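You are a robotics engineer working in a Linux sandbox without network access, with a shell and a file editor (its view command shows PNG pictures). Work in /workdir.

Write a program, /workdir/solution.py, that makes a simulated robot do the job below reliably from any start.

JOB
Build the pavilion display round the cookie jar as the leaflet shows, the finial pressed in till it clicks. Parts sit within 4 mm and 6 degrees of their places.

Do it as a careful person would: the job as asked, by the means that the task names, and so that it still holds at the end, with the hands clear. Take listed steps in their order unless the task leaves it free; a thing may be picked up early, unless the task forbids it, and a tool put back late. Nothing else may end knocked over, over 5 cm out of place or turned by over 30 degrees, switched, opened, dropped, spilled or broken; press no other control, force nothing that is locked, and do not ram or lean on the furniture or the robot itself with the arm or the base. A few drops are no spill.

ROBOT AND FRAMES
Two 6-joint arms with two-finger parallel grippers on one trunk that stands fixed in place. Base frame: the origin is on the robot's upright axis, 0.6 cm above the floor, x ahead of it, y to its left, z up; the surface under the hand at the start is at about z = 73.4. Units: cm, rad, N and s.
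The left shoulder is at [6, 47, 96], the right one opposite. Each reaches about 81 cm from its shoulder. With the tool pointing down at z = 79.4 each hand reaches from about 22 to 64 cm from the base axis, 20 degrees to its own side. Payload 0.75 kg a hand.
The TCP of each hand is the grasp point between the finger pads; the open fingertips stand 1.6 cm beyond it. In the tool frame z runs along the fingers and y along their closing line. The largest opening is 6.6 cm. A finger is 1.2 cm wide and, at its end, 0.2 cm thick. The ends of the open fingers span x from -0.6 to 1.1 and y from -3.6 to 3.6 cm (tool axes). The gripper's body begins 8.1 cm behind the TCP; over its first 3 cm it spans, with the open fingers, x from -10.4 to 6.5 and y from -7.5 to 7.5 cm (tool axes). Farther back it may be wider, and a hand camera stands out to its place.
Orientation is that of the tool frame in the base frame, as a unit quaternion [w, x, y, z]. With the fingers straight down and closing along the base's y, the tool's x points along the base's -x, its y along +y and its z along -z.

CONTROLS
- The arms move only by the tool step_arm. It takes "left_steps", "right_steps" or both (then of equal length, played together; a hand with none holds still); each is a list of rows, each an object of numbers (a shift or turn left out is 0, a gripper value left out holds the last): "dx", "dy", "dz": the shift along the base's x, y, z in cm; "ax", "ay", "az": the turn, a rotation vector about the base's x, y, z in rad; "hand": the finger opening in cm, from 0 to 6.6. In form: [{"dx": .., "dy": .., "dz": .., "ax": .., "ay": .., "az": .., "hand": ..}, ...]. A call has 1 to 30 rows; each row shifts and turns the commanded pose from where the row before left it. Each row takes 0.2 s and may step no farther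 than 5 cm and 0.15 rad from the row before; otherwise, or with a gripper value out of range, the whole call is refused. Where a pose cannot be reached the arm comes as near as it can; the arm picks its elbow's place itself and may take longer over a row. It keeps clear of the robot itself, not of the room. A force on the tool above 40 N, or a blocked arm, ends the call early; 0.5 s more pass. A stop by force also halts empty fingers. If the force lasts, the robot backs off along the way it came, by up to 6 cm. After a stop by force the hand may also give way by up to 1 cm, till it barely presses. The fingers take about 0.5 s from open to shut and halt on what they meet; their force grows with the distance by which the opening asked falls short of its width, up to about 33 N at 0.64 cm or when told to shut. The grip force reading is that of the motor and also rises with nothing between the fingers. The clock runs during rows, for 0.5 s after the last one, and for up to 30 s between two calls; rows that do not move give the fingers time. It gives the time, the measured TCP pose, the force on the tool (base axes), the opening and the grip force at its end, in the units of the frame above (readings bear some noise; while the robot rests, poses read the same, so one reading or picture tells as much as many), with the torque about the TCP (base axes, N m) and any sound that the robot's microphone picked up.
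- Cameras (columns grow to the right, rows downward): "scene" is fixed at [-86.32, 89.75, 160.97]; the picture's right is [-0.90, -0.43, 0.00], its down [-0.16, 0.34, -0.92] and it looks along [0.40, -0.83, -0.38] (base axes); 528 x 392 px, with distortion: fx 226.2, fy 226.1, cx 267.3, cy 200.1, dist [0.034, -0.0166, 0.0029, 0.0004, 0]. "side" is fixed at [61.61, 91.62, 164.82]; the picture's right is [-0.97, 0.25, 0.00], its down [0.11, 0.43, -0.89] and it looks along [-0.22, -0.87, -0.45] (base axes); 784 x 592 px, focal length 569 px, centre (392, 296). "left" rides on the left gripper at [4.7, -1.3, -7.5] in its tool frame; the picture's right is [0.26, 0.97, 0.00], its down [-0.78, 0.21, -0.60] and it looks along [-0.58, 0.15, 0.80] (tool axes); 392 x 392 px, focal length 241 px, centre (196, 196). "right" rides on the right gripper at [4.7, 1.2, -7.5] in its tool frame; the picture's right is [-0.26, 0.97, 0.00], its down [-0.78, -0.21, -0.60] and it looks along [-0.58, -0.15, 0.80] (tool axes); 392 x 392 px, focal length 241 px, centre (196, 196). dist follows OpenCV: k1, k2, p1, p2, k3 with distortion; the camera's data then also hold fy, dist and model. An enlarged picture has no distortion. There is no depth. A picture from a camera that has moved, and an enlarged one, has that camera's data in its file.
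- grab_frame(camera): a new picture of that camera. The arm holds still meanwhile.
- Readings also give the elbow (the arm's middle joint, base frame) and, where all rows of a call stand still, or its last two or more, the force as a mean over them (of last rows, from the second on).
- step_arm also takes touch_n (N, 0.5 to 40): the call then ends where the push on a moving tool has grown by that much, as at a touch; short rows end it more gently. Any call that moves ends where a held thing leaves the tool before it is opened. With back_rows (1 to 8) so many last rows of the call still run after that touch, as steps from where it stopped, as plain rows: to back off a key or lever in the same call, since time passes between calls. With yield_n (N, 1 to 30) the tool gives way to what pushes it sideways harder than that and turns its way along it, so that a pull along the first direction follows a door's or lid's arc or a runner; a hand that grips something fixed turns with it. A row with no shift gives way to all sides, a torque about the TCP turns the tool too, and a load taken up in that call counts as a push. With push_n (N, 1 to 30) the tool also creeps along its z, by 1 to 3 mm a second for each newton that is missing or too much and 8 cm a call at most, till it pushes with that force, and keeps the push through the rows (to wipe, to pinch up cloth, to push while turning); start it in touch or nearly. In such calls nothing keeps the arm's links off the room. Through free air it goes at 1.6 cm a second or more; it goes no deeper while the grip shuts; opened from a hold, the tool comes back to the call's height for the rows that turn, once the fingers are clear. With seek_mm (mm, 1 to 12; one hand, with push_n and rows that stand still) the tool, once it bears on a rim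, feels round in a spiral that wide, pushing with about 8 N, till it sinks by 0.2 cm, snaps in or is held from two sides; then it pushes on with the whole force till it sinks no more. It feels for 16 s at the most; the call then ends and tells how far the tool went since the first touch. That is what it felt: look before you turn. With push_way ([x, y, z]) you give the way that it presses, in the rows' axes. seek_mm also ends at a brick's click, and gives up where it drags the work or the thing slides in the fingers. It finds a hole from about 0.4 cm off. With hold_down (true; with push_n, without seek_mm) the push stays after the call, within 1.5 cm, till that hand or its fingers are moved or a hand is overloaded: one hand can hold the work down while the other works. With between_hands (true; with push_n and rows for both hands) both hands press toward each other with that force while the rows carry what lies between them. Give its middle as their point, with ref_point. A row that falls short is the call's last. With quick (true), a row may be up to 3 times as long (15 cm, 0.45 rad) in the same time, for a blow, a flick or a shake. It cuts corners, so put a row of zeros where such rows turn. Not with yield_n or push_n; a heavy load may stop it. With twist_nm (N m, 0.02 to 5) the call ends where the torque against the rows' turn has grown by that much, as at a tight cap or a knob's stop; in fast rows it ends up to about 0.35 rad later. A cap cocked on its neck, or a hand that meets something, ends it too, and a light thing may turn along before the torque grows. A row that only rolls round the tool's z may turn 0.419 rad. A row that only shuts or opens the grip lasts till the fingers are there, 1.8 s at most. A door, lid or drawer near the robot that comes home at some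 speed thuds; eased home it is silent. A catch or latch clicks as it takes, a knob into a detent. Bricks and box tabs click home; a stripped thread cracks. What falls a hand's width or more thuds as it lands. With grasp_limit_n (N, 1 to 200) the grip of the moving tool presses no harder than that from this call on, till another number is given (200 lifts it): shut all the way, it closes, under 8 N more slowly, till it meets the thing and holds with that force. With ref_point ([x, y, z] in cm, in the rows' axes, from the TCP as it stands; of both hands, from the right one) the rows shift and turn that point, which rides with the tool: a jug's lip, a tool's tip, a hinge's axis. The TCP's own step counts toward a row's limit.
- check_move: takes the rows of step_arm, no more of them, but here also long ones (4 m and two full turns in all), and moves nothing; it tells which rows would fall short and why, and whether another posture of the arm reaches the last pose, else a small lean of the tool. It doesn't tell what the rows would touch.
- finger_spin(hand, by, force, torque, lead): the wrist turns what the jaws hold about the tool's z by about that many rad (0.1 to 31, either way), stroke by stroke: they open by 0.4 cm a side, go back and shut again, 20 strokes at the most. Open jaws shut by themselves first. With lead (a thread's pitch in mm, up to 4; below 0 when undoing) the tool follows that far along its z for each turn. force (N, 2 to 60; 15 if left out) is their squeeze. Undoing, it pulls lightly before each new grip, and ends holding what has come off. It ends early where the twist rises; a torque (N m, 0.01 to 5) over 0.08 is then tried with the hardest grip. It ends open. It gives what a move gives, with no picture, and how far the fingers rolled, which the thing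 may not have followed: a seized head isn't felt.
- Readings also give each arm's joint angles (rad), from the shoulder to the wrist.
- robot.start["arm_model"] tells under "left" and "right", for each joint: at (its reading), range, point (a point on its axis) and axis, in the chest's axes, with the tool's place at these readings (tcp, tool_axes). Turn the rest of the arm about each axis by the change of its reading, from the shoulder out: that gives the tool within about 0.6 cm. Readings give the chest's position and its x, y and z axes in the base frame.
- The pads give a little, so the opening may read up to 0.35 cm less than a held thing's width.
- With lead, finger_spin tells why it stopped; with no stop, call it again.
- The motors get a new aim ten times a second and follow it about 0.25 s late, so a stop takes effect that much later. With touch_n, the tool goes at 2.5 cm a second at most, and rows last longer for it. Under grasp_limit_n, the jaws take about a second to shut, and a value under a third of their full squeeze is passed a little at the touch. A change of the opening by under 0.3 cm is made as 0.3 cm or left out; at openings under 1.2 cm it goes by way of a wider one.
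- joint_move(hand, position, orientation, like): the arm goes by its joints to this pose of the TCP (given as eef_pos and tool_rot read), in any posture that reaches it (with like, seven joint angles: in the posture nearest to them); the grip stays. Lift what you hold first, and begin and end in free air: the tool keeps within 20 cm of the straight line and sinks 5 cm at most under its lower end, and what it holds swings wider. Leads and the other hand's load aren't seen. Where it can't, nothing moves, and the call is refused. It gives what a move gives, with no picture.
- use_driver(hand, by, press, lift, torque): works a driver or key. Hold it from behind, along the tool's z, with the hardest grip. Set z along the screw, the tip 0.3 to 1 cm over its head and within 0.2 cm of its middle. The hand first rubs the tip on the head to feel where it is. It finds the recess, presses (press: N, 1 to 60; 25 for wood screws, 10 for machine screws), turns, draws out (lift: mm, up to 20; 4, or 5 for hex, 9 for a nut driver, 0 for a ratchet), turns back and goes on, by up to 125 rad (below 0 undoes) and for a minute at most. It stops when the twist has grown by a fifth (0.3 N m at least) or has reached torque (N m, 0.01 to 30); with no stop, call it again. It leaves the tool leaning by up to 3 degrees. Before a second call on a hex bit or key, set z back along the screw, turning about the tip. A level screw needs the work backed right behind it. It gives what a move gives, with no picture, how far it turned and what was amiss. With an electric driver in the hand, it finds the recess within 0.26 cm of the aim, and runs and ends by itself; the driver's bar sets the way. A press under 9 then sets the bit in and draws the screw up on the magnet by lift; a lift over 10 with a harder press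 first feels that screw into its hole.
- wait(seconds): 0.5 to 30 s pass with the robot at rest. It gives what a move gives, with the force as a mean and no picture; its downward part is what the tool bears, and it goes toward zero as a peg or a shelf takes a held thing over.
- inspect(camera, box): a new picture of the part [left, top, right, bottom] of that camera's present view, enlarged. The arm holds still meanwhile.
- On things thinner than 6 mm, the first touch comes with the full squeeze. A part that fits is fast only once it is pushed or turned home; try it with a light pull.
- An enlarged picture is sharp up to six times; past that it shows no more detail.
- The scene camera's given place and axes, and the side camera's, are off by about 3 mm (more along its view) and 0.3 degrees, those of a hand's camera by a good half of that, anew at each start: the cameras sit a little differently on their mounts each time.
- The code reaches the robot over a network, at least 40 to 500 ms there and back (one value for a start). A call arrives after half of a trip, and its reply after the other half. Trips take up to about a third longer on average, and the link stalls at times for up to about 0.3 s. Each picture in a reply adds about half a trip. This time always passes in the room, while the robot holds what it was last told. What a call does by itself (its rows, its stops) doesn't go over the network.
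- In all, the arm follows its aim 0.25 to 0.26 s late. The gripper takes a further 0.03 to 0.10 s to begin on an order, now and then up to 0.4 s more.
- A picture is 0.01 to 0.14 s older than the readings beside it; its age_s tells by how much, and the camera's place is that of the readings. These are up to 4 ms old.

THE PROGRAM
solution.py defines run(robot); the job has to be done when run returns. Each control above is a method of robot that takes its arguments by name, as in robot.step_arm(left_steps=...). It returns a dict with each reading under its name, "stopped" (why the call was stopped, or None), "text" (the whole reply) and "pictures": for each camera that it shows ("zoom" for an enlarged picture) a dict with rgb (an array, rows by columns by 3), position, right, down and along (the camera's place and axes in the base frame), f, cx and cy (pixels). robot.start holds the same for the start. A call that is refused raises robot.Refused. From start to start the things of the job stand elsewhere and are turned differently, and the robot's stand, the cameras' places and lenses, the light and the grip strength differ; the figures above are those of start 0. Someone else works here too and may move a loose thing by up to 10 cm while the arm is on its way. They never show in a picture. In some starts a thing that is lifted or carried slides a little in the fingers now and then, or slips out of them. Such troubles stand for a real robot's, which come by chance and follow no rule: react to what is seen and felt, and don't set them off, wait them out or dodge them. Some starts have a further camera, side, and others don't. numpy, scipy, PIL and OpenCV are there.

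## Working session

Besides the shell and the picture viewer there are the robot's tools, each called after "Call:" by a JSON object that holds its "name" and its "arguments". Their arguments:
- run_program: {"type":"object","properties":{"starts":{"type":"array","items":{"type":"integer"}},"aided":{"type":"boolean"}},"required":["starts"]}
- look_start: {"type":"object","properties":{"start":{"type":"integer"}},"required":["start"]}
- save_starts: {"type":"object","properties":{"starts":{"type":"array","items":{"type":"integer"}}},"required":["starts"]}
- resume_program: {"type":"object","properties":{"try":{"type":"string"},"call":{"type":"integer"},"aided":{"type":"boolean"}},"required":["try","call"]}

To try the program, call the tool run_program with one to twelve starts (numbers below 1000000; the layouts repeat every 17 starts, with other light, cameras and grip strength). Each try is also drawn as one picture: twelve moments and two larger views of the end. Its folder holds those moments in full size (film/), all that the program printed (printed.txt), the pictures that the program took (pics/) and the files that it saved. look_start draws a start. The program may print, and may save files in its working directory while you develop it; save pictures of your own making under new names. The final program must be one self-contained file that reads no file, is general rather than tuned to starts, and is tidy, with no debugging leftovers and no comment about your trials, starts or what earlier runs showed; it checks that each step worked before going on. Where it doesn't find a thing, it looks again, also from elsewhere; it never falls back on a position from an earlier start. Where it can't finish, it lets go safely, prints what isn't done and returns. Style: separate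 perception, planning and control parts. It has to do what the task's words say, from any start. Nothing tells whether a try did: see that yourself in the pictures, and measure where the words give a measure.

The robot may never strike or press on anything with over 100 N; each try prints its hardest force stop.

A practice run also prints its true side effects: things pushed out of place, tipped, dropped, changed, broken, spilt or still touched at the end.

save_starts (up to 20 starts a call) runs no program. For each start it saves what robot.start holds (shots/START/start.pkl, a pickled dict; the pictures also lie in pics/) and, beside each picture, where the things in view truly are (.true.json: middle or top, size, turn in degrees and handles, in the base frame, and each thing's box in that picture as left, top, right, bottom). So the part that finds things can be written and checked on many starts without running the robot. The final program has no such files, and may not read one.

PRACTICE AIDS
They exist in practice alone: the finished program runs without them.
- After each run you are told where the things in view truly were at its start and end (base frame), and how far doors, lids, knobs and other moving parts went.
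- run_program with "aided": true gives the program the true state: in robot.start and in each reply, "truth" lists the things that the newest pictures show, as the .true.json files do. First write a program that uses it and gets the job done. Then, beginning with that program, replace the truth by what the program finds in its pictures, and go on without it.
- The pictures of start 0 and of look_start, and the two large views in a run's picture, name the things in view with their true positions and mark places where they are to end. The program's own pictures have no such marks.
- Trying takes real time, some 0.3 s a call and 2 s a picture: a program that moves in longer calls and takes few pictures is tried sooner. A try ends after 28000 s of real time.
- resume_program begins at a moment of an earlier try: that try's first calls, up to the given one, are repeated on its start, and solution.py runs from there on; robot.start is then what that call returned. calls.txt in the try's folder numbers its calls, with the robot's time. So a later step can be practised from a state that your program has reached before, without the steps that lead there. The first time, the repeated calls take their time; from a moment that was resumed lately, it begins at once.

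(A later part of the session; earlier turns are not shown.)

```bash
cd /workdir && cat src/35_world.py src/40_vision.py
```

```text
# =============================================================================
# Perception: one Kalman filter over the arms' errors and the places of all things
# =============================================================================


class Frame:
    """An estimated pose, which may ride on another frame."""

    def __init__(self, local=np.eye(4), parent=None):
        self.local, self.parent = local, parent

    @property
    def world(self):
        return self.local if self.parent is None else self.parent.world @ self.local

    def chain(self):
        return [self] + (self.parent.chain() if self.parent else [])

    def twists(self, point):
        """The twist about a point that each of the frame's six states makes, one to a column."""
        axes = self.parent.world[:3, :3] if self.parent else np.eye(3)
        twists = block_diag(axes, axes)
        twists[:3, 3:] = np.cross(axes.T, point - self.world[:3, 3]).T
        return twists

    def nudge(self, change):
        self.local = twisted(self.local, change)


class Hand(Frame):
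    """The end of an arm. Its states are the offsets of the joints from their readings.

    The tool frame takes up the small error that changes with posture and load.
    """

    def __init__(self, name, shoulder, mount):
        super().__init__()
        self.name, self.shoulder = name, shoulder
        self.readings, self.offsets, self.opening = np.zeros(6), np.zeros(6), WIDEST
        self.tool = Frame(parent=self)
        self.camera = Frame(mount, self.tool)

    @property
    def joints(self):
        return self.readings + self.offsets

    def twists(self, point):
        return joint_twists(self.shoulder, self.joints, point)

    def nudge(self, change):
        self.offsets = self.offsets + change
        self.local = forward(self.shoulder, self.joints)

    def bodies(self):
        """The arm's pieces as (shape, pose), its camera first."""
        return arm_bodies(self.shoulder, self.joints, self.opening)[:4] + finger_bodies(self.tool.world, self.opening)


class Part(Frame):
    """A thing on the table, in a seat of another thing, or in a hand. With no parent it is lost."""

    def __init__(self, kind):
        super().__init__()
        self.kind = kind

    @property
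    def known(self):
        return not isinstance(self.chain()[-1], Part)

    @property
    def middle(self):
        return apply(self.world, self.kind.middle)

    @property
    def skin(self):
        return apply(self.world, self.kind.skin)


class World:
    """What is believed about the hands and the things, with the covariance of all of it."""

    JOINT_OFFSETS = spread(0.015, 0.04)
    POSTURE_ERROR = spread(0.12, 0.0035)
    READING_ERROR = spread(0.02, 0.0006)
    MOUNT_ERROR = spread(0.2, 0.004)
    SHAPE_ERROR = spread(0.015, 0.0015)
    ON_TABLE = spread(0.015, 0.0015)
    IN_SEAT = spread((0.05, 0.05, 0.02), (0.004, 0.004, 0.01))

    def __init__(self, hands, table_height):
        self.hands, self.table = hands, Frame(pose(table_height * UP))
        self.parts = [Part(kind) for kind in KIT]
        priors = {self.table: spread((0, 0, 1.5), 0), **{part: self.IN_SEAT for part in self.parts}}
        for hand in hands:
            priors.update({hand: self.JOINT_OFFSETS, hand.tool: self.POSTURE_ERROR, hand.camera: self.MOUNT_ERROR})
        self.rows = {frame: slice(6 * k, 6 * k + 6) for k, frame in enumerate(priors)}
        self.cov = block_diag(*priors.values())
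        self.plinth, self.holder = self.of_kind(PLINTH)[0], self.of_kind(HOLDER)[0]
        for post, seat in zip(self.of_kind(POST), HOLDER_SEATS):
            post.parent, post.local = self.holder, seat

    @property
    def level(self):
        return self.table.local[2, 3]

    def of_kind(self, kind):
        return [part for part in self.parts if part.kind is kind]

    def riders(self, frame):
        return [part for part in self.parts if part.parent is frame]

    def held_by(self, hand):
        return next(iter(self.riders(hand.tool)), None)

    def other(self, hand):
        return self.hands[hand is self.hands[0]]

    def things(self, skip=()):
        return [(part.kind, part.world) for part in self.parts if part.known and part not in skip]

    def move(self, hand, readings):
        """Takes in new joint readings; the posture's error is partly a new one."""
        kept, rows = np.exp(-norm(readings - hand.readings) / 1.2), self.rows[hand.tool]
        hand.readings = readings
        hand.nudge(np.zeros(6))
        hand.tool.local = twisted(pose(), kept * twist_to(pose(), hand.tool.local))
        self.cov[rows] *= kept
        self.cov[:, rows] *= kept
        self.cov[rows, rows] += (1 - kept ** 2) * self.POSTURE_ERROR

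    def loosen(self, frame, cov):
        self.cov[self.rows[frame], self.rows[frame]] += cov

    def put(self, part, parent, T, cov):
        """Starts a part's estimate afresh, riding on a parent."""
        part.parent, part.local = parent, inverse(parent.world) @ T
        self.cov[self.rows[part]] = self.cov[:, self.rows[part]] = 0
        self.loosen(part, cov)

    def put_on_table(self, part, T, shift, turn):
        self.put(part, self.table, T, self.ON_TABLE + spread((shift, shift, 0), (0, 0, turn)))

    def lose(self, part):
        part.local, part.parent = part.world, None

    def jacobian(self, frame, base, point, axes=np.eye(3)):
        """The twist of a frame against a base, about a point and in these axes, for each state."""
        J = np.zeros((6, len(self.cov)))
        for sign, end in ((1, frame), (-1, base)):
            for link in end.chain():
                J[:, self.rows[link]] += sign * link.twists(point)
        return block_diag(axes.T, axes.T) @ J

    def seen_from(self, frame, camera):
        """A frame's pose in a camera's frame, with its Jacobian and its covariance."""
        J = self.jacobian(frame, camera, frame.world[:3, 3], camera.world[:3, :3])
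        return inverse(camera.world) @ frame.world, J, J @ self.cov @ J.T

    def doubt(self, frame, base, points):
        """The largest standard deviation, sideways, of points on a frame against a base."""
        rows = [self.jacobian(frame, base, point)[:2] for point in points]
        return np.sqrt(max(np.linalg.eigvalsh(J @ self.cov @ J.T)[-1] for J in rows))

    def learn(self, frame, camera, fit):
        """Takes in a fit of a frame's shape in a camera's picture."""
        temper = inverse(np.eye(6) + fit.information @ self.SHAPE_ERROR)
        information, pull = temper @ fit.information, temper @ fit.pull
        change = np.zeros(len(self.cov))
        for _ in range(4):
            T, J, cov = self.seen_from(frame, camera)
            gain = self.cov @ J.T @ inverse(np.eye(6) + information @ cov)
            step = gain @ (pull - information @ (twist_to(fit.pose, T) - J @ change)) - change
            change += step
            for link, rows in self.rows.items():
                link.nudge(step[rows])
            if norm(J @ step) < 0.2:
                break
        self.cov -= gain @ information @ (J @ self.cov)
        self.cov = (self.cov + self.cov.T) / 2


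# =============================================================================
# Perception: finding and following the things with the hands' cameras
# =============================================================================

TABLE_HEIGHT = 74.0
WORK_AREA = np.array([(15, -90), (95, 65)])


def tool_pose(reply, name):
    return pose(reply[name + "_eef_pos"], Rotation.from_quat(np.roll(reply[name + "_tool_rot"], -1)).as_matrix())


def camera_pose(data):
    u, _, v = np.linalg.svd(np.c_[data["right"], data["down"], data["along"]])
    return pose(data["position"], u @ v)


def new_world(start):
    hands = [Hand(name, np.add(start["arm_model"][name]["point"][1], start["chest position"]).round(1),
                  inverse(tool_pose(start, name)) @ camera_pose(start["pictures"][name]))
             for name in ("left", "right")]
    return World(hands, TABLE_HEIGHT)


def some(rows, count):
    return rows[np.random.default_rng(0).permutation(len(rows))[:count]]


class Spotter:
    """Guesses from colours where a kind of thing lies on the table, outside the known bodies."""

    CELL, UNSEEN = 4, 0.45

    def __init__(self, picture, kind, level, bodies):
        self.picture, self.kind, self.level = picture, kind, level
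        self.camera = picture.hand.camera.world
        columns, rows = picture.size // self.CELL
        cells = (grid(range(rows), range(columns))[:, ::-1] + 0.5) * self.CELL
        covered = hidden_by(bodies, 100 * picture.rays(cells), EYE, 0.2).reshape(rows, columns)
        covered = cv2.resize(covered.astype(np.uint8), tuple(picture.size), interpolation=cv2.INTER_NEAREST)
        rgb = cv2.GaussianBlur(picture.rgb, (0, 0), 0.8)
        self.maps = {material: np.pad(np.where(covered, self.UNSEEN, cv2.blur(likeness(rgb, material), (3, 3))),
                                      1, constant_values=self.UNSEEN)
                     for material in set(kind.materials) - {""}}

    def guesses(self):
        found = [guess for rest in self.kind.rests for guess in self._lying_as(rest)]
        return [T for _, T in sorted(found, key=lambda guess: -guess[0])[:4]]

    def _lying_as(self, rest):
        """Yields the best few scores and poses for one way of lying."""
        kind, rng = self.kind, np.random.default_rng(0)
        shown = ~kind.hides(kind.skin, apply(inverse(rest), 300 * UP), -0.02) & (kind.materials != "")
        shown = some(np.flatnonzero(shown), 70)
        points, materials = apply(rest, kind.skin[shown]), kind.materials[shown]
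        anchor = points[materials == kind.colour].mean(0)
        points = 0.93 * (points - anchor)
        seeds = some(np.argwhere(self.maps[kind.colour] > 0.6)[:, ::-1] - 1, 2000)
        rays = self.picture.rays(seeds) @ self.camera[:3, :3].T
        drop = self.level + anchor[2] - self.camera[2, 3]
        places = self.camera[:3, 3] + rays * drop / np.minimum(rays[:, 2:], -1e-3)
        places = places[((places[:, :2] > WORK_AREA[0]) & (places[:, :2] < WORK_AREA[1])).all(1)][:300]
        tries = np.c_[np.repeat(places, 36, 0), np.tile(around(36), len(places))]
        scores = self._score(tries, points, materials)
        for _ in range(3):
            if scores.max(initial=0) < 0.5:
                return
            best = tries[np.argmax(scores)]
            for reach in (0.12, 0.06, 0.03, 0.02):
                near = best + reach * rng.standard_normal((200, 4)) * (kind.radius, kind.radius, 0, 1)
                worth = self._score(near, points, materials)
                best = near[np.argsort(-worth)[:8]].mean(0)
            scores[norm((tries - best)[:, :2]) < 0.6 * kind.radius] = 0
            if worth.max() > 0.53:
                yield worth.max(), pose(best[:3], rot_z(best[3])) @ shifted(rest, -anchor)

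    def _score(self, tries, points, materials):
        spots = points @ rot_z(-tries[:, 3]) + tries[:, None, :3]
        pixels = self.picture.project(apply(inverse(self.camera), spots))
        u, v = np.moveaxis(np.clip(np.rint(pixels) + 1, 0, self.picture.size + 1).astype(int), -1, 0)
        return sum(self.maps[m][v[:, materials == m], u[:, materials == m]].sum(1) for m in set(materials)) / len(points)


class Vision:
    """Takes pictures, and brings the world up to date with them."""

    SEARCH = spread(0.04, 0.004)
    NUDGED = spread((0.8, 0.8, 0), (0, 0, 0.1))

    def __init__(self, robot, world):
        self.robot, self.world = robot, world
        self.samples = {hand: [] for hand in world.hands}
        self.gains = {}

    def shoot(self, hand):
        data = self.robot.grab_frame(camera=hand.name)["pictures"][hand.name]
        if len(self.samples[hand]) < 6:
            self.samples[hand].append(data["rgb"][::4, ::4].reshape(-1, 3))
            self.gains[hand] = balance(np.vstack(self.samples[hand]))
        self.world.loosen(hand.tool, World.READING_ERROR)
        return Picture(data, hand, self.gains[hand])

    def zoom(self, hand, points):
        """An enlarged picture of these points, or a plain one if they fill the view."""
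        whole = Picture(self.robot.start["pictures"][hand.name], hand, 1)
        pixels = np.clip(whole.project(apply(inverse(hand.camera.world), points)), 0, whole.size)
        side = max(np.ptp(pixels, axis=0).max() + 16, whole.size[0] / 5)
        if side > 0.8 * whole.size.min():
            return self.shoot(hand)
        corner = np.clip((pixels.min(0) + pixels.max(0) - side) / 2, 0, whole.size - side).astype(int)
        reply = self.robot.inspect(camera=hand.name, box=np.r_[corner, corner + int(side)].tolist())
        self.world.loosen(hand.tool, World.READING_ERROR)
        return Picture(reply["pictures"]["zoom"], hand, self.gains[hand])

    def bodies(self, picture, skip=()):
        """The known things and the arms, in the frame of a picture's camera."""
        world, back = self.world, inverse(picture.hand.camera.world)
        bodies = world.things(skip) + picture.hand.bodies()[4:] + world.other(picture.hand).bodies()
        return [(shape, back @ T) for shape, T in bodies]

    def find_fingers(self, picture):
        """Learns from the fingers' outline how the camera sits on its mount."""
        hand = picture.hand
        start, _, cov = self.world.seen_from(hand.tool, hand.camera)
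        fingers = Shape(finger(-1, hand.opening) + finger(1, hand.opening), spacing=5)
        fit = Fit(picture, fingers, start, cov + self.SEARCH, [])
        if fit.support > 0.75:
            self.world.learn(hand.tool, hand.camera, fit)
        return fit.support > 0.75

    def track(self, part, picture):
        """Fits a part near where it is believed to be: True if there, False if gone, None if unclear."""
        world, camera = self.world, picture.hand.camera
        start, J, cov = world.seen_from(part, camera)
        points = apply(start, some(part.kind.skin, 150))
        shown = picture.contains(picture.project(points), 5)
        if not shown.any():
            return None
        others = self.bodies(picture, [part])
        fit = Fit(picture, part.kind, start, 2 * cov + self.SEARCH, others)
        if fit.support < 0.6 and fit.sought >= 20 and part.parent is world.table:
            own = J[:, world.rows[part]]
            wider = Fit(picture, part.kind, start, cov + self.SEARCH + own @ self.NUDGED @ own.T, others)
            if wider.support > 0.8 and wider.sought > 0.7 * fit.sought:
                world.loosen(part, self.NUDGED)
                fit = wider
        if fit.support >= 0.6:
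            world.learn(part, camera, fit)
            return True
        shown &= ~hidden_by(others, points - 0.6 * unit(points), EYE, 0.1)
        return False if fit.support < 0.45 and fit.sought >= 20 and shown.mean() > 0.6 else None

    def spot(self, part, picture):
        """Looks for a lost part anywhere on the table; tells whether it was found."""
        world, camera, last_seen = self.world, picture.hand.camera, part.local
        guesses = Spotter(picture, part.kind, world.level, self.bodies(picture)).guesses()
        if part.kind.round or len(part.kind.turns) == 1:
            middles = [apply(T, part.kind.middle) for T in guesses]
            guesses += [pose(m, rot_z(np.pi)) @ shifted(T, -m) for T, m in zip(guesses, middles)]
        trials, closeups = [], {}
        for T in guesses:
            middle = apply(T, part.kind.middle).round()
            if part.kind.radius < 3 and tuple(middle) not in closeups:
                closeups[tuple(middle)] = self.zoom(picture.hand, middle + loft((0, 3.5, 3.5)))
            trials.append((*self._try(part, T, closeups.get(tuple(middle), picture)), T))
        worth, fit, T = max(trials, key=lambda trial: trial[0], default=(0, None, None))
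        if worth <= 0:
            part.local, part.parent = last_seen, None
            return False
        world.put_on_table(part, T, 10, 1)
        world.learn(part, camera, fit)
        return True

    def _try(self, part, T, picture):
        """Fits a part, and what rides on it, from a guess; a worth above zero bears the guess out."""
        world, kind = self.world, part.kind
        world.put_on_table(part, T, 10, 0.1)
        start, _, cov = world.seen_from(part, picture.hand.camera)
        ray = unit(start[:3, 3])
        sideways = block_diag(np.eye(3) - np.outer(ray, ray), np.zeros((3, 3))) / (0.2 + 0.04 * kind.radius) ** 2
        others = self.bodies(picture, [part])
        fit = Fit(picture, kind, start, inverse(inverse(cov) + sideways) + self.SEARCH, others)
        points = apply(fit.pose, some(kind.skin, 150))
        shown = picture.contains(picture.project(points), 5) & ~hidden_by(others, points, EYE, 0)
        if fit.support < 0.72 or shown.mean() < (0.3 if kind is LEAFLET else 0.65):
            return 0, fit
        riders = [Fit(picture, rider.kind, fit.pose @ rider.local, spread(0.15, 0.02), [(kind, fit.pose)])
                  for rider in world.riders(part)]
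        return fit.found - 0.7 * fit.sought + sum(f.found for f in riders), fit

    def review(self, picture):
        """Checks every thing that the picture should show, then looks in it for those that are lost."""
        for part in self.world.parts:
            if part.known and self.track(part, picture) is False and part.parent is self.world.table:
                self.world.lose(part)
        for part in self.world.parts:
            if part.parent is None:
                self.spot(part, picture)
```

```bash
cd /workdir && cat src/50_space.py src/55_moves.py
```

```text
# =============================================================================
# Planning: postures, clearances, routes and viewpoints
# =============================================================================

PARKED = np.array([0, -0.65, 2.0, 0, 1.6, 0])
LOWEST_JOINTS = np.array([-1.9, -1.2, 0.58, -2.6, 0.3, -2.85])
HIGHEST_JOINTS = np.array([1.9, 1.195, 2.8, 2.6, 2.1, 2.85])
TRAVEL_GAP, ARM_GAP = 2.5, 3.5


def strain(hand, q):
    """How awkward postures are: infinite out of reach, near a limit or near a straight wrist."""
    _, lift, elbow, forearm, pitch, roll = np.moveaxis(q, -1, 0)
    cost = ((beyond(1.15, elbow) / 0.35) ** 2 + (beyond(elbow, 2.4) / 0.3) ** 2 + (beyond(lift, 1.05) / 0.1) ** 2
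            + (beyond(0.7, pitch) / 0.3) ** 2 + (beyond(pitch, 1.85) / 0.2) ** 2 + 0.15 * forearm ** 2 + 0.1 * roll ** 2)
    readings = q - hand.offsets
    return np.where(((readings > LOWEST_JOINTS) & (readings < HIGHEST_JOINTS)).all(-1), cost, np.inf)


def cheapest(costs, surcharge, most):
    """The index of the least cost once a slow surcharge is added, or None; it tries at most so many."""
    best, least = None, np.inf
    for k in np.argsort(costs)[:most]:
        if costs[k] >= least:
            break
        total = costs[k] + surcharge(k)
        if total < least:
            best, least = k, total
    return best


class Room:
    """The table and the bodies, each (shape, pose), that an arm has to keep clear of."""

    def __init__(self, level, things, arm=()):
        self.level = level
        self.clouds = [(apply(T, shape.skin), extra) for bodies, extra in ((things, 0), (arm, ARM_GAP))
                       for shape, T in bodies]
        self.lows = np.array([points.min(0) - extra for points, extra in self.clouds]).reshape(-1, 3)
        self.highs = np.array([points.max(0) + extra for points, extra in self.clouds]).reshape(-1, 3)

    def gap(self, bodies, most=TRAVEL_GAP):
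        """The least distance of these bodies from the room, capped at most."""
        for shape, T in bodies:
            corners = apply(T, shape.corners)
            most = min(most, corners[:, 2].min() - self.level)
            near = ((self.lows < corners.max(0) + most) & (self.highs > corners.min(0) - most)).all(1)
            for points, extra in itertools.compress(self.clouds, near):
                most = shape.gap((points - T[:3, 3]) @ T[:3, :3], most + extra) - extra
        return most


def straight(hand, q, shift):
    """Joints that carry the tool along a line from the posture q, drawn in where that is out of reach."""
    T = shifted(forward(hand.shoulder, q), np.linspace(0 * shift, shift, int(norm(shift) / 1.5) + 2))
    wrist = withdrawn(T, HAND_LENGTH)[:, :3, 3] - hand.shoulder
    return backward(hand.shoulder, shifted(T, -unit(wrist) * beyond(norm(wrist), max(58.5, norm(wrist[0])))[:, None]))


def route(world, hand, goal):
    """A clear path of joints up, across and down to the goal, as low as may be; None if there is none."""
    load = world.held_by(hand)
    room = Room(world.level, world.things([load]), world.other(hand).bodies())

    def bodies(q):
        arm = arm_bodies(hand.shoulder, q, hand.opening)
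        return arm + ([(load.kind, arm[0][1] @ load.local)] if load else [])

    def rise(q, height):
        lowest = min(apply(T, shape.corners)[:, 2].min() for shape, T in bodies(q))
        return straight(hand, q, beyond(world.level + height, lowest) * UP)

    def clear(path, needed):
        return all(room.gap(bodies(q)) >= needed for q in some(path, len(path)))

    margins = [room.gap(bodies(q)) for q in (hand.joints, goal)]
    for turn in (None, PARKED):
        for height in range(5, 46, 4):
            up, down = rise(hand.joints, height), rise(goal, height)
            stops = [up[-1], down[-1]] if turn is None else [up[-1], turn, down[-1]]
            across = np.vstack([np.linspace(a, b, int(np.abs(b - a) @ (30, 30, 22, 10, 12, 6)) + 2)
                                for a, b in zip(stops, stops[1:])])
            path = np.vstack([up, across, down[::-1]])
            if ((path[:, 4] > 0.15) & (path[:, 4] - hand.offsets[4] < 2.17)).all() and (
                    np.abs(path - hand.offsets)[:, [3, 5]].max() < 3.02 and clear(across[2:-2], 0.9 * TRAVEL_GAP)
                    and all(clear(leg, 0.7 * min(m, 1.5) - 0.1) for leg, m in zip((up[1:], down[1:]), margins))):
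                return path
    return None


def survey_postures(hand):
    """High postures from which a hand's camera sees all of its side of the table."""
    near, far, out = PARKED, np.array([0, -0.15, 1.5, 0, 1.4, 0]), np.array([0, 0.25, 1.05, 0, 1.75, 0])
    views = {"right": [(near, -0.3, 0), (near, 0.35, 0), (near, 1.0, 0), (far, 0.9, 0), (far, 0.35, 0),
                       (far, -0.15, 0), (out, 0.2, -1.4), (out, 0.9, 1.6)],
             "left": [(near, -0.35, 0), (near, -1.0, 0), (far, -0.9, 0), (far, -0.35, 0),
                      (out, -0.3, 1.3), (out, -0.95, -1.7)]}
    return [posture + (waist, 0, 0, 0, 0, roll) for posture, waist, roll in views[hand.name]]


def viewpoint(world, hand, points, distance, elevation, subjects=(), busy=(), across=None):
    """A posture from which a hand's camera has a clear view of points on the subjects, or None.

    It keeps clear of the busy arm's bodies and, where it can, looks square to the heading across.
    """
    tries = grid(around(24), elevation + np.array([-0.15, 0, 0.2, 0.45]),
                 distance * np.array([0.8, 1, 1.25, 1.6, 2.0]), around(8))
    eyes = pose(points.mean(0), rot_z(tries[:, 0]) @ rot_y(np.pi / 2 + tries[:, 1]) @ rot_z(tries[:, 3]))
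    eyes = withdrawn(eyes, tries[:, 2])
    q = backward(hand.shoulder, eyes @ inverse(hand.camera.local @ pose(R=rot_x(0.33))))
    costs = (0.4 * strain(hand, q) + 3 * np.abs(tries[:, 1] - elevation) + 2.5 * np.abs(np.log(tries[:, 2] / distance))
             + 0.15 * np.nan_to_num(norm(q - hand.joints)))
    if across is not None:
        costs += 1.5 * np.cos(tries[:, 0] - across) ** 2
    room, blockers = Room(world.level + 1, world.things(), busy), world.things(subjects) + list(busy)

    def surcharge(k):
        if room.gap(arm_bodies(hand.shoulder, q[k], WIDEST), 3) < 3:
            return np.inf
        return 5 * hidden_by(blockers, points, eyes[k, :3, 3], 0).mean()

    best = cheapest(costs, surcharge, 300)
    return None if best is None else q[best]


# =============================================================================
# Planning: which hand takes which part how, and where it puts it
# =============================================================================

# grasp: the tool in the part's frame. width: of the part there. place: where the part goes, in the
# frame of base. cost: of this move and of all that must follow it.
Move = namedtuple("Move", "cost hand part grasp width base place")
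# The shut fingertips come down on a part at the pose tool, in the part's frame, and draw it along.
Stroke = namedtuple("Stroke", "hand part tool shift")

RELAY_COST, OPENING_SPARE = 3.0, 2.2


def standoff(kind):
    """How far back along the tool the fingers are well clear of a part."""
    return 9.5 if kind is POST else 5.0


def grasps(kind, T):
    """Poses of the tool in the frame of a part that lies at T, with their widths and costs."""
    up, found = T[2, :3], []
    floor = (kind.corners @ up).min() + 0.27
    for rank, grip in enumerate(kind.grips):
        for y, lean in itertools.product(grip.lines, 0.15 * np.arange(-8, 9)):
            if abs(y @ up) < 0.4 and abs(lean) <= grip.lean:
                z = rot(y * lean) @ unit((up @ y) * y - up)
                tip = grip.point + grip.depth * z
                tip -= z * beyond(floor + 0.5 * abs(np.sin(lean)), tip @ up) / np.cos(lean)
                found.append((pose(tip, np.c_[np.cross(y, z), y, z]) @ pose(-FINGERTIP), grip.width, 0.8 * (rank > 0)))
    return [np.array(column) for column in zip(*found)]


def tool_costs(hand, tools):
    lean = angle_between(tools[..., :3, 2], -UP)
    return np.where(lean < 1.65, strain(hand, backward(hand.shoulder, tools)) + 1.2 * lean ** 2, np.inf)


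def crowding(world, hand, part, place, grasp, width):
    """The cost of the gripper's nearness to things while it is round a part at a place."""
    tool, opening = place @ grasp, min(width + OPENING_SPARE, WIDEST)
    q = backward(hand.shoulder, np.array([tool, withdrawn(tool, 2.5), withdrawn(tool, standoff(part.kind)),
                                          shifted(tool, (part.kind.lead + 3) * UP)]))
    if np.isinf(strain(hand, q)).any():
        return np.inf
    at, near, off, _ = (arm_bodies(hand.shoulder, joints, opening) for joints in q)
    room = Room(-np.inf, world.things([part]))
    gap = min(room.gap(at + near, 1.2), room.gap(off, 1.5) - 0.3)
    if gap < 0.25 or Room(world.level, [(part.kind, place)]).gap(at) < 0.15:
        return np.inf
    return 3 * (1.2 - gap) ** 2


def footprints(world, skip):
    return cKDTree(np.vstack([part.skin[:, :2] for part in world.parts if part.known and part not in skip]))


def free_places(world, part, bounds):
    """Poses on the table, within the bounds, where a part could lie as it lies now."""
    kind = part.kind
    lying_now = kind.resting(part.world, world.level)
    lying_now = shifted(lying_now, -apply(lying_now, kind.middle) * (1, 1, 0))
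    tries = grid(np.arange(*bounds[:, 0], 3), np.arange(*bounds[:, 1], 3), [0], around(16))
    places = pose(tries[:, :3], rot_z(tries[:, 3])) @ lying_now
    outline = np.c_[np.vstack([some(kind.corners, 16), some(kind.skin, 16)]), np.ones(min(len(kind.corners), 16) + 16)]
    outline = (outline @ places.transpose(0, 2, 1))[..., :2]
    space = footprints(world, [part]).query(outline, distance_upper_bound=4)[0].min(1)
    keep = (space > 1.8) & ((outline > bounds[0]) & (outline < bounds[1])).all((1, 2))
    return places[keep], 0.4 * beyond(4, space[keep])


def empty_seats(world, base, seats):
    taken = [part.local[:3, 3] for part in world.riders(base)]
    return [seat for seat in seats if all(norm(seat[:3, 3] - p) > 1 for p in taken)]


class Journey:
    """The cheapest way to bring a part to one of some goals, setting it down up to twice on the way.

    Its table holds a cost for each hand, place and grasp. Places that look alike share a station.
    Crowding is slow to work out, so it is added only for entries that the cheapest way uses.
    """

    def __init__(self, world, part, base, goals, bounds):
        self.world, self.part, kind = world, part, part.kind
        self.grasps, self.widths, extra = grasps(kind, part.world)
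        alike = kind.turns[part.world[2, :3] @ kind.turns[:, :3, :3] @ part.world[2, :3] > 0.98]
        stations = [(None, part.world @ alike, 0), (base, goals, 0)]
        if kind is POST:
            stations += [(world.holder, world.holder.world @ seat @ kind.turns, 1)
                         for seat in empty_seats(world, world.holder, HOLDER_SEATS) if world.holder.known]
        if part.parent is world.table:
            stations += [(world.table, [T], cost) for T, cost in zip(*free_places(world, part, bounds))]
        self.bases, places, costs = zip(*stations)
        self.places = np.concatenate(places)
        self.station = np.repeat(np.arange(len(places)), [len(p) for p in places])
        self.table = np.array([tool_costs(hand, self.places[:, None] @ self.grasps) for hand in world.hands])
        self.table += np.array(costs)[self.station, None] + np.where(self.station == 1, 1.5, 0.5)[:, None] * extra

    def first_move(self):
        checked = set()
        for _ in range(500):
            cost, entries = self._cheapest()
            if np.isinf(cost):
                break
            if checked.issuperset(entries):
                return self._move(cost, *entries[:2])
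            for hand, place, grasp in set(entries) - checked:
                self.table[hand, place, grasp] += crowding(self.world, self.world.hands[hand], self.part,
                                                           self.places[place], self.grasps[grasp], self.widths[grasp])
            checked.update(entries)
        return None

    def _cheapest(self):
        """The least cost, and the table's entries for each picking up and setting down."""
        firsts = np.flatnonzero(np.diff(self.station, prepend=-1))
        onward, legs = np.where(self.station == 1, 0, np.inf), []
        for _ in range(3):
            setting = self.table + onward[:, None]
            picking = self.table + setting.min(1, keepdims=True)
            legs.append((picking, setting))
            onward = RELAY_COST + np.minimum.reduceat(picking.min((0, 2)), firsts)
            onward = np.r_[np.inf, 0, onward[2:]][self.station]
        station, entries = 0, []
        while station != 1 and legs:
            picking, setting = legs.pop()
            here = picking[:, self.station == station]
            hand, place, grasp = np.unravel_index(np.argmin(here), here.shape)
            entries += [(hand, firsts[station] + place, grasp), (hand, np.argmin(setting[hand, :, grasp]), grasp)]
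            cost = here.min() if len(entries) == 2 else cost
            station = self.station[entries[-1][1]]
        return cost, entries

    def _move(self, cost, picking, setting):
        (hand, start, grasp), (_, end, _) = picking, setting
        turn, base = inverse(self.part.world) @ self.places[start], self.bases[self.station[end]]
        return Move(cost, self.world.hands[hand], self.part, turn @ self.grasps[grasp], self.widths[grasp],
                    base, inverse(base.world) @ self.places[end] @ inverse(turn))


def next_move(world, parts, seat, bounds):
    """The first move of the best way to bring any of these parts to a seat on the plinth."""
    moves = [Journey(world, part, world.plinth, world.plinth.world @ seat @ part.kind.turns, bounds).first_move()
             for part in parts]
    return min(filter(None, moves), key=lambda move: move.cost, default=None)


def best_stroke(world, part, options):
    """The best stroke among options, each (hand, where the fingertips bear, shift, cost); or None."""
    strokes, costs = [], []
    for (hand, tip, shift, cost), lean, askew in itertools.product(options, (0.3, 0.5, 0.7, 0.8, 0.9), (-0.4, 0, 0.4)):
        tool = pose(tip, rot_z(heading(tip - hand.shoulder) + askew) @ rot_y(np.pi - lean)) @ pose(-FINGERTIP - 0.5 * X)
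        strokes.append(Stroke(hand, part, tool, shift))
        costs.append(cost + tool_costs(hand, np.array([tool, shifted(tool, shift)])).max() + abs(askew))
    room = Room(world.level, world.things([part]))

    def surcharge(k):
        hand, _, tool, shift = strokes[k]
        gap = min(room.gap(arm_bodies(hand.shoulder, q, 0)) for q in straight(hand, backward(hand.shoulder, tool), shift))
        return 0 if gap > 0.6 else np.inf

    best = cheapest(costs, surcharge, 60)
    return None if best is None else strokes[best]._replace(tool=inverse(part.world) @ strokes[best].tool)


def beam_stroke(world, part):
    """A stroke on a far beam's back edge that draws it, or one end of it, toward an arm."""
    others, options = footprints(world, [part]), []
    for hand, share, length in itertools.product(world.hands, (-0.55, 0, 0.55), (5, 8)):
        tip = apply(part.world, share * part.kind.high[0] * X)
        inward = unit((hand.shoulder - tip) * (1, 1, 0))
        side = np.cross(UP, part.world[:3, 0])
        side *= np.sign(side @ inward)
        shift = length * unit(side + inward)
        moved = 1 + 0.4 * np.sign(share) * (2.5 * part.kind.skin[:, :1] / part.kind.high[0] - np.sign(share))
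        swept = np.vstack([part.skin + t * moved * shift for t in (0.3, 0.65, 1)])
        cost = 2 * beyond(1.5, others.query(swept[:, :2])[0].min()) + (share == 0) - 0.3 * length
        options.append((hand, tip - 1.4 * side + 0.5 * UP, shift, cost))
    return best_stroke(world, part, options)


def site_costs(world, sites):
    """For poses of the plinth, the cost of reaching the most awkward of its seats."""
    worst = np.zeros(len(sites))
    for kind, seats in STEPS:
        tools, _, extra = grasps(kind, kind.rests[0] if kind is FINIAL else pose())
        for seat in seats:
            places = sites[:, None, None] @ seat @ kind.turns[:, None] @ tools
            worst = np.maximum(worst, np.min([tool_costs(hand, places) + extra for hand in world.hands], (0, 2, 3)))
    return worst


def better_site(world):
    """A shift that brings the plinth's seats within easy reach, and the things in its way; or None."""
    plinth, easy = world.plinth, 3.0
    if site_costs(world, plinth.world[None])[0] < easy + 1:
        return None
    shifts = grid(np.arange(-18, 1, 2), np.arange(-18, 19, 2), [0])
    costs = 2 * beyond(site_costs(world, shifted(plinth.world, shifts)), easy - 1) + 0.15 * norm(shifts)

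    def in_the_way(shift):
        swept = sweep(plinth, shift)
        return [part for part in world.riders(world.table) if part is not plinth and swept.gap(part.skin, 1) < 0.8]

    best = cheapest(costs, lambda k: sum(2 if part.kind.grips else np.inf for part in in_the_way(shifts[k])), 200)
    return None if best is None or not shifts[best].any() else (shifts[best], in_the_way(shifts[best]))


def sweep(part, shift):
    corners = apply(part.world, part.kind.corners)
    return Shape([Solid(np.vstack([corners, corners + shift]))], spacing=3)


def plinth_stroke(world, shift):
    """A stroke from within the plinth's recess."""
    tip = apply(world.plinth.world, 2.2 * UP) + 0.8 * unit(shift)
    return best_stroke(world, world.plinth, [(hand, tip, shift, 0) for hand in world.hands])


def clearing_move(world, part, shift, bounds):
    """A move that takes a part out of the way of the plinth's shift."""
    swept = sweep(world.plinth, shift)
    goals = [T for T in free_places(world, part, bounds)[0] if swept.gap(apply(T, some(part.kind.skin, 60)), 6) > 5]
    return Journey(world, part, world.table, np.array(goals), bounds).first_move() if goals else None
```

```bash
cd /workdir && cat src/60_control.py; cat dev/build.py dev/lib.py dev/psim.py dev/y1.py
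```

```text
# =============================================================================
# Control: moving one arm
# =============================================================================


class Setback(Exception):
    """A step did not work, and may be tried anew."""


class Arm:
    """Drives one arm, against the friction in its joints, to where the world believes it should be."""

    # How far a joint's command must lead its reading, at least, to move it up or down its range.
    LEAD_UP = np.radians([0.1, -0.35, 0.15, 0.12, 0.12, 0.12])
    LEAD_DOWN = np.radians([-0.1, -1.7, -0.5, -0.12, -0.12, -0.12])
    AT_REST = 0.0012
    ROW_SHIFT, ROW_TURN = 4.0, 0.13

    def __init__(self, robot, world, hand):
        self.robot, self.world, self.hand = robot, world, hand
        self.signs = np.array([-1, 1, 1, -1, 1, -1]) if hand.name == "left" else np.ones(6)
        self.clicked = False
        self._read(robot.start)
        self.command = hand.readings

    def _read(self, reply):
        name = self.hand.name
        self.world.move(self.hand, np.delete(reply[name + "_joint angles"], 2) * self.signs)
        self.hand.opening = reply[name + "_width"]
        self.force = np.array(reply[name + "_contact_force"])
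        self.clicked |= "click" in reply["text"]

    def anchor(self):
        """Sets the command anew, so that it is known exactly. Only for use in free air."""
        q = self.hand.readings
        T = forward(self.hand.shoulder, q)
        self._read(self.robot.joint_move(hand=self.hand.name, position=T[:3, 3].tolist(),
                                         orientation=np.roll(Rotation.from_matrix(T[:3, :3]).as_quat(), 1).tolist(),
                                         like=np.insert(q * self.signs, 2, 0).tolist()))
        self.command = q

    def _send(self, commands, opening=None):
        """Plays one row for each of the joint commands."""
        poses = [forward(self.hand.shoulder, q) for q in [self.command, *commands]]
        rows = [dict(zip(("dx", "dy", "dz", "ax", "ay", "az"), twist_to(A, B).tolist()))
                for A, B in zip(poses, poses[1:])]
        if opening is not None:
            rows[0]["hand"] = float(np.clip(opening, 0, WIDEST))
        for k in range(0, len(rows), 30):
            reply = self.robot.step_arm(**{self.hand.name + "_steps": rows[k:k + 30]})
            self._read(reply)
            if reply["stopped"] or "out of reach" in reply["text"]:
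                self.command = self.hand.readings
                raise Setback(f"the {self.hand.name} arm stopped short")
        self.command = commands[-1]

    def grip(self, opening):
        self._send([self.command] * 2, opening)

    def follow(self, path):
        """Moves along a dense path of joints, easing in and out."""
        path = np.array(path) - self.hand.offsets
        path += np.linspace(1, 0, len(path))[:, None] * (self.command - path[0])
        poses = [forward(self.hand.shoulder, q) for q in path]
        steps = np.array([twist_to(A, B) for A, B in zip(poses, poses[1:])])
        rows = np.r_[0, np.cumsum(np.max([norm(steps[:, :3]) / self.ROW_SHIFT, norm(steps[:, 3:]) / self.ROW_TURN,
                                          np.abs(np.diff(path, axis=0)).max(1) / self.ROW_TURN], axis=0))]
        for share in np.array_split(np.linspace(0, rows[-1], 1000), int(rows[-1] / 25) + 1):
            speed = np.convolve(np.ones(int(np.ptp(share)) + 1), np.ones(3))
            marks = share[0] + np.ptp(share) * np.cumsum(np.r_[speed, 0]) / speed.sum()
            self._send(np.transpose([np.interp(marks, rows, joint) for joint in path.T]))

    def step_to(self, target):
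        """One short move toward a pose of the tool."""
        hand = self.hand
        error = backward(hand.shoulder, target @ inverse(hand.tool.local)) - hand.joints
        if not np.abs(error).max() < 0.6:
            raise Setback(f"the {hand.name} arm cannot reach")
        lead = self.command - hand.readings
        lead = np.where(error > self.AT_REST, np.maximum(lead, self.LEAD_UP), lead)
        lead = np.where(error < -self.AT_REST, np.minimum(lead, self.LEAD_DOWN), lead)
        command = hand.readings + error + lead
        count = 2 + int(np.abs(command - self.command).max() / 0.03)
        self._send(np.linspace(self.command, command, count + 1)[1:])

    def glide(self, target, step=0.4, push=7.0):
        """Moves straight to a pose in short steps. False if something pushed back harder than push."""
        start = self.hand.tool.world
        length = norm((target - start)[:3, 3])
        way, free, stalls = unit((target - start)[:3, 3]), None, 0
        for _ in range(int(length / step) + 8 + int(push / 3)):
            left = (target - self.hand.tool.world)[:3, 3] @ way
            if left < 0.08:
                break
            rest = beyond(left, step)
            self.step_to(twisted(target, twist_to(target, start) * rest / length))
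            gone = left - (target - self.hand.tool.world)[:3, 3] @ way
            if gone > 0.6 * (left - rest):
                free = -self.force @ way if free is None else min(-self.force @ way, free + 1.5)
            if -self.force @ way > (8 if free is None else free) + push:
                return False
        return True


import glob,sys
s=''.join(open(f).read() for f in sorted(glob.glob('/workdir/src/*.py'))).rstrip()+'\n'
for f in sys.argv[1:]: s+='\n\n'+open(f'/workdir/dev/{f}.py').read()
open('/workdir/solution.py','w').write(s)
compile(s,'s','exec');print(len(s.splitlines()),'lines')
import pickle,glob,sys,time,json,os
os.environ.setdefault('OMP_NUM_THREADS','1');os.environ.setdefault('OPENBLAS_NUM_THREADS','1')
for _f in sorted(glob.glob('/workdir/src/*.py')): exec(compile(open(_f).read(),_f,'exec'))
np.set_printoptions(precision=3,suppress=True,linewidth=200)
def camT(e):
    R=np.c_[e['right'],e['down'],e['along']];u,_,v=np.linalg.svd(R);return pose(e['position'],u@v)
def gain_of(es): return balance(np.concatenate([e['rgb'][::4,::4].reshape(-1,3) for e in es]))
def kind_of(t): return [k for k in KIT if t['name'].replace('pavilion ','')==k.name][0]
def true_pose(t):
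    n=t['name'];c=np.array(t['centre']);R=rot_z(np.radians(t['yaw']));z=t['foot_top_z'][0]
    z=(z+c[2]-t['size'][2]/2+t['foot_top_z'][1]-t['size'][2])/3 if n!='finial' else z
    T=pose([c[0],c[1],z],R)
    if 'plinth' in n: T=T@pose([0,1.2,0])
    if n=='post': T=T@pose([0,0,1.6])
    if 'beam' in n: T=T@pose([0,0,.8])
    if n=='finial': T=pose(c,R@rot_y(-np.radians(t['tilt'])))@pose([0,0,-1.2])
    return T
def draw(pic,fits,s=2):
    im=cv2.resize(pic.rgb.clip(0,255).astype(np.uint8)[...,::-1],None,fx=s,fy=s,interpolation=cv2.INTER_CUBIC)
    for f in fits:
        if f.sought>=f.FEWEST:
            for p,k in zip(f.scan.pixels,f.hits):
                cv2.circle(im,tuple(np.rint(((p+.5)*s-.5)*8).astype(int).tolist()),8,(0,255,0) if k>.5 else (255,0,255),-1,cv2.LINE_AA,3)
    return im
def tile(ims,c,out):
    h=max(i.shape[0] for i in ims);w=max(i.shape[1] for i in ims)
    ims=[cv2.copyMakeBorder(i,0,h-i.shape[0],0,w-i.shape[1],0) for i in ims]
    while len(ims)%c: ims.append(ims[0]*0)
    cv2.imwrite(out,np.vstack([np.hstack(ims[i:i+c]) for i in range(0,len(ims),c)]))
def q2R(q): return Rotation.from_quat([q[1],q[2],q[3],q[0]]).as_matrix()
def toolT(r,h): return pose(r[h+'_eef_pos'],q2R(r[h+'_tool_rot']))
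MOUNT={'left':pose([4.636,-1.243,-7.461],rot([-0.5436,-0.4188,1.2645])),'right':pose([4.70,1.29,-7.563],rot([-0.448,-0.5823,1.7603]))}
def things(s):
    seen={}
    for f in glob.glob(f'/workdir/shots/{s}/pics/*.true.json'):
        for t in json.load(open(f))['things']: seen[(t['name'],tuple(t['centre']))]=t
    return sorted(seen.values(),key=lambda t:t['name'])
from lib import *
def mkworld(s,seed=None):
    d=pickle.load(open(f'../shots/{s}/start.pkl','rb'));w=new_world(d);th=things(s)
    w.table.local=pose(true_pose([t for t in th if 'plinth' in t['name']][0])[2,3]*UP)
    for h in w.hands: w.move(h,PARKED)
    for t in th:
        k=kind_of(t)
        if k is POST: continue
        p=[p for p in w.of_kind(k) if not p.known][0];w.put_on_table(p,k.resting(true_pose(t),w.level),0,0)
    lf=w.of_kind(LEAFLET)[0]
    if not lf.known:
        P=np.vstack([p.skin for p in w.parts if p.known]);x=P[np.abs(P[:,1]+45)<23,0].max()
        w.put_on_table(lf,pose([x+11.5,-45,w.level],rot_z(-np.pi/2)),0,0)
    return w
if __name__=='__main__':
  for s in map(int,sys.argv[1:]):
    w=mkworld(s);t0=time.time();o=[]
    P=np.vstack([p.skin for p in w.parts if p.known]);bounds=np.array([P.min(0),P.max(0)])[:,:2]
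    def trav(h,T):
        q=backward(h.shoulder,T);r=route(w,h,q)
        if r is None:
            o.append('(park)')
            if route(w,w.other(h),PARKED) is None: o.append('NOPARK')
            w.move(w.other(h),PARKED)
            if route(w,h,q) is None: o.append('NOROUTE')
        w.move(h,q)
    def do(m):
        T=m.part.world@m.grasp;G=m.base.world@m.place;k=m.part.kind
        o.append(f"{k.name[:2]}:{m.hand.name[0]}{m.cost:.1f}({angle_between(T[:3,2],-UP):.1f}>{angle_between((G@m.grasp)[:3,2],-UP):.1f}){'' if m.base is w.plinth else '*'}")
        m.hand.opening=min(m.width+2.2,6.6);trav(m.hand,withdrawn(T,standoff(k)));w.move(m.hand,backward(m.hand.shoulder,T));w.put(m.part,m.hand.tool,m.part.world,w.IN_SEAT)
        w.move(m.hand,backward(m.hand.shoulder,shifted(T,(k.lead+1)*UP)));trav(m.hand,shifted(G@m.grasp,(k.lead+3)*UP))
        if m.base is not w.table:
            oh=w.other(m.hand);oh.opening=6.6;busy=sum([arm_bodies(m.hand.shoulder,backward(m.hand.shoulder,x),4) for x in(G@m.grasp,shifted(G@m.grasp,(k.lead+3)*UP),withdrawn(G@m.grasp,standoff(k)))],[])
            q=viewpoint(w,oh,apply(G,some(k.skin,40)),28,.35,[m.part],busy)
            if q is None: o.append('NOVIEW')
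            else:
                if route(w,oh,q) is None: o.append('NOVROUTE')
                w.move(oh,q)
        w.put(m.part,m.base,G,w.IN_SEAT);w.move(m.hand,backward(m.hand.shoulder,withdrawn(G@m.grasp,standoff(k))))
    o.append(f'site{site_costs(w,w.plinth.world[None])[0]:.1f}')
    b=better_site(w)
    if b:
        for p in b[1]:
            m=clearing_move(w,p,b[0],bounds)
            do(m) if m else o.append('NOCLEAR')
        o.append(f'DRAG{b[0][:2]} {bool(plinth_stroke(w,b[0]))}');w.plinth.local=shifted(w.plinth.local,b[0])
    for k,seats in STEPS:
        for seat in sorted(seats,key=lambda x:-min(norm((w.plinth.world@x)[:3,3]-h.shoulder) for h in w.hands)):
            for i in range(6):
                parts=[p for p in w.of_kind(k) if p.known and p.parent is not w.plinth]
                if not parts: o.append('none');break
                m=next_move(w,parts,seat,bounds)
                if m is None:
                    st=beam_stroke(w,parts[0]) if 'beam' in k.name else None
                    if st is None: o.append(k.name+' STUCK');break
                    p=parts[0];tip=apply(p.world@st.tool,FINGERTIP);o.append(f'stroke{st.hand.name[0]}{norm(st.shift):.0f}@{st.tool[0,3]:.0f}')
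                    c=apply(inverse(p.world),tip)*[1,0,0]
                    for j in range(20):
                        r=p.world[:3,:3]@c;d=st.shift/20;rho=p.kind.high[0]**2/4;om=np.cross(r,d)/(rho+r@r);p.local=twisted(p.local,np.r_[d-np.cross(om,r),om])
                    continue
                do(m)
                if m.base is w.plinth: break
    print(s,f'{time.time()-t0:.0f}s',' '.join(o),flush=True)
import pickle
np.set_printoptions(precision=2,suppress=True,linewidth=200)
def run(robot):
    out=open('out.txt','w');log=[]
    world=new_world(robot.start);arms=[Arm(robot,world,h) for h in world.hands]
    def go(a,q): a.follow(np.linspace(a.hand.joints,q,30))
    def pic(a):
        r=robot.grab_frame(camera=a.hand.name);log.append(dict(r['pictures'][a.hand.name],h=a.hand.name,q=[h.readings for h in world.hands],truth=r.get('truth')))
    park=np.array([0,-.6,2,0,1.5,0])
    for a in arms:
        a.anchor();T=a.hand.tool.world;go(a,backward(a.hand.shoulder,shifted(T,(109-T[2,3])*UP)));go(a,park)
    for a in arms[::-1]:
        s=1 if a.hand.name=='right' else -1
        V=[(30,-25,0,0),(28,-55,0,0),(48,-40,-1.2,-.2),(50,-30,1.4,-.1),(42,-5,0,-.1),(30,-5,1.6,0)] if s>0 else [(30,0,-.7,0),(27,20,0,0),(48,15,1.0,-.1),(52,28,-1.3,-.1),(44,10,0,-.1)]
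        for x,y,az,t in V:
            q=backward(a.hand.shoulder,pose([x,y,104],rot_z(az)@rot_y(np.pi-t)))
            if np.isnan(q).any(): print('nan',x,y,file=out);continue
            go(a,q);pic(a)
        go(a,park)
    pickle.dump(dict(start=robot.start,log=log),open('log.pkl','wb'))
    a=arms[1];rng=np.random.default_rng(int(robot.start['left_eef_pos'][0]*100))
    for k in range(2):
        r,t=[(40,0),(52,0),(60,.5),(50,.7)][rng.integers(4)]
        T=pose(a.hand.shoulder+rot_z(.7)@[r,0,-1],rot_z(.7+rng.uniform(-.5,.5))@rot_y(np.pi-t));print('==',r,t,file=out)
        go(a,backward(a.hand.shoulder,shifted(T,8*UP)));go(a,backward(a.hand.shoulder,shifted(T,4*UP)))
        for z,dx in [(3.3,0),(2.7,0),(2.1,.4),(1.6,.4),(1.2,.2),(.9,.2),(.7,0),(.7,0),(.7,0),(.7,0),(.4,0),(.1,0),(-.2,0),(-.5,0),(-.1,0),(.3,0),(.7,0),(1.1,0)]:
            G=shifted(T,[dx,0,z]);a.step_to(G);e=twist_to(G,a.hand.tool.world)
            print(z,dx,e[:3],np.degrees(e[3:]),np.degrees(a.command-a.hand.readings),a.force,file=out)
    out.close()
```

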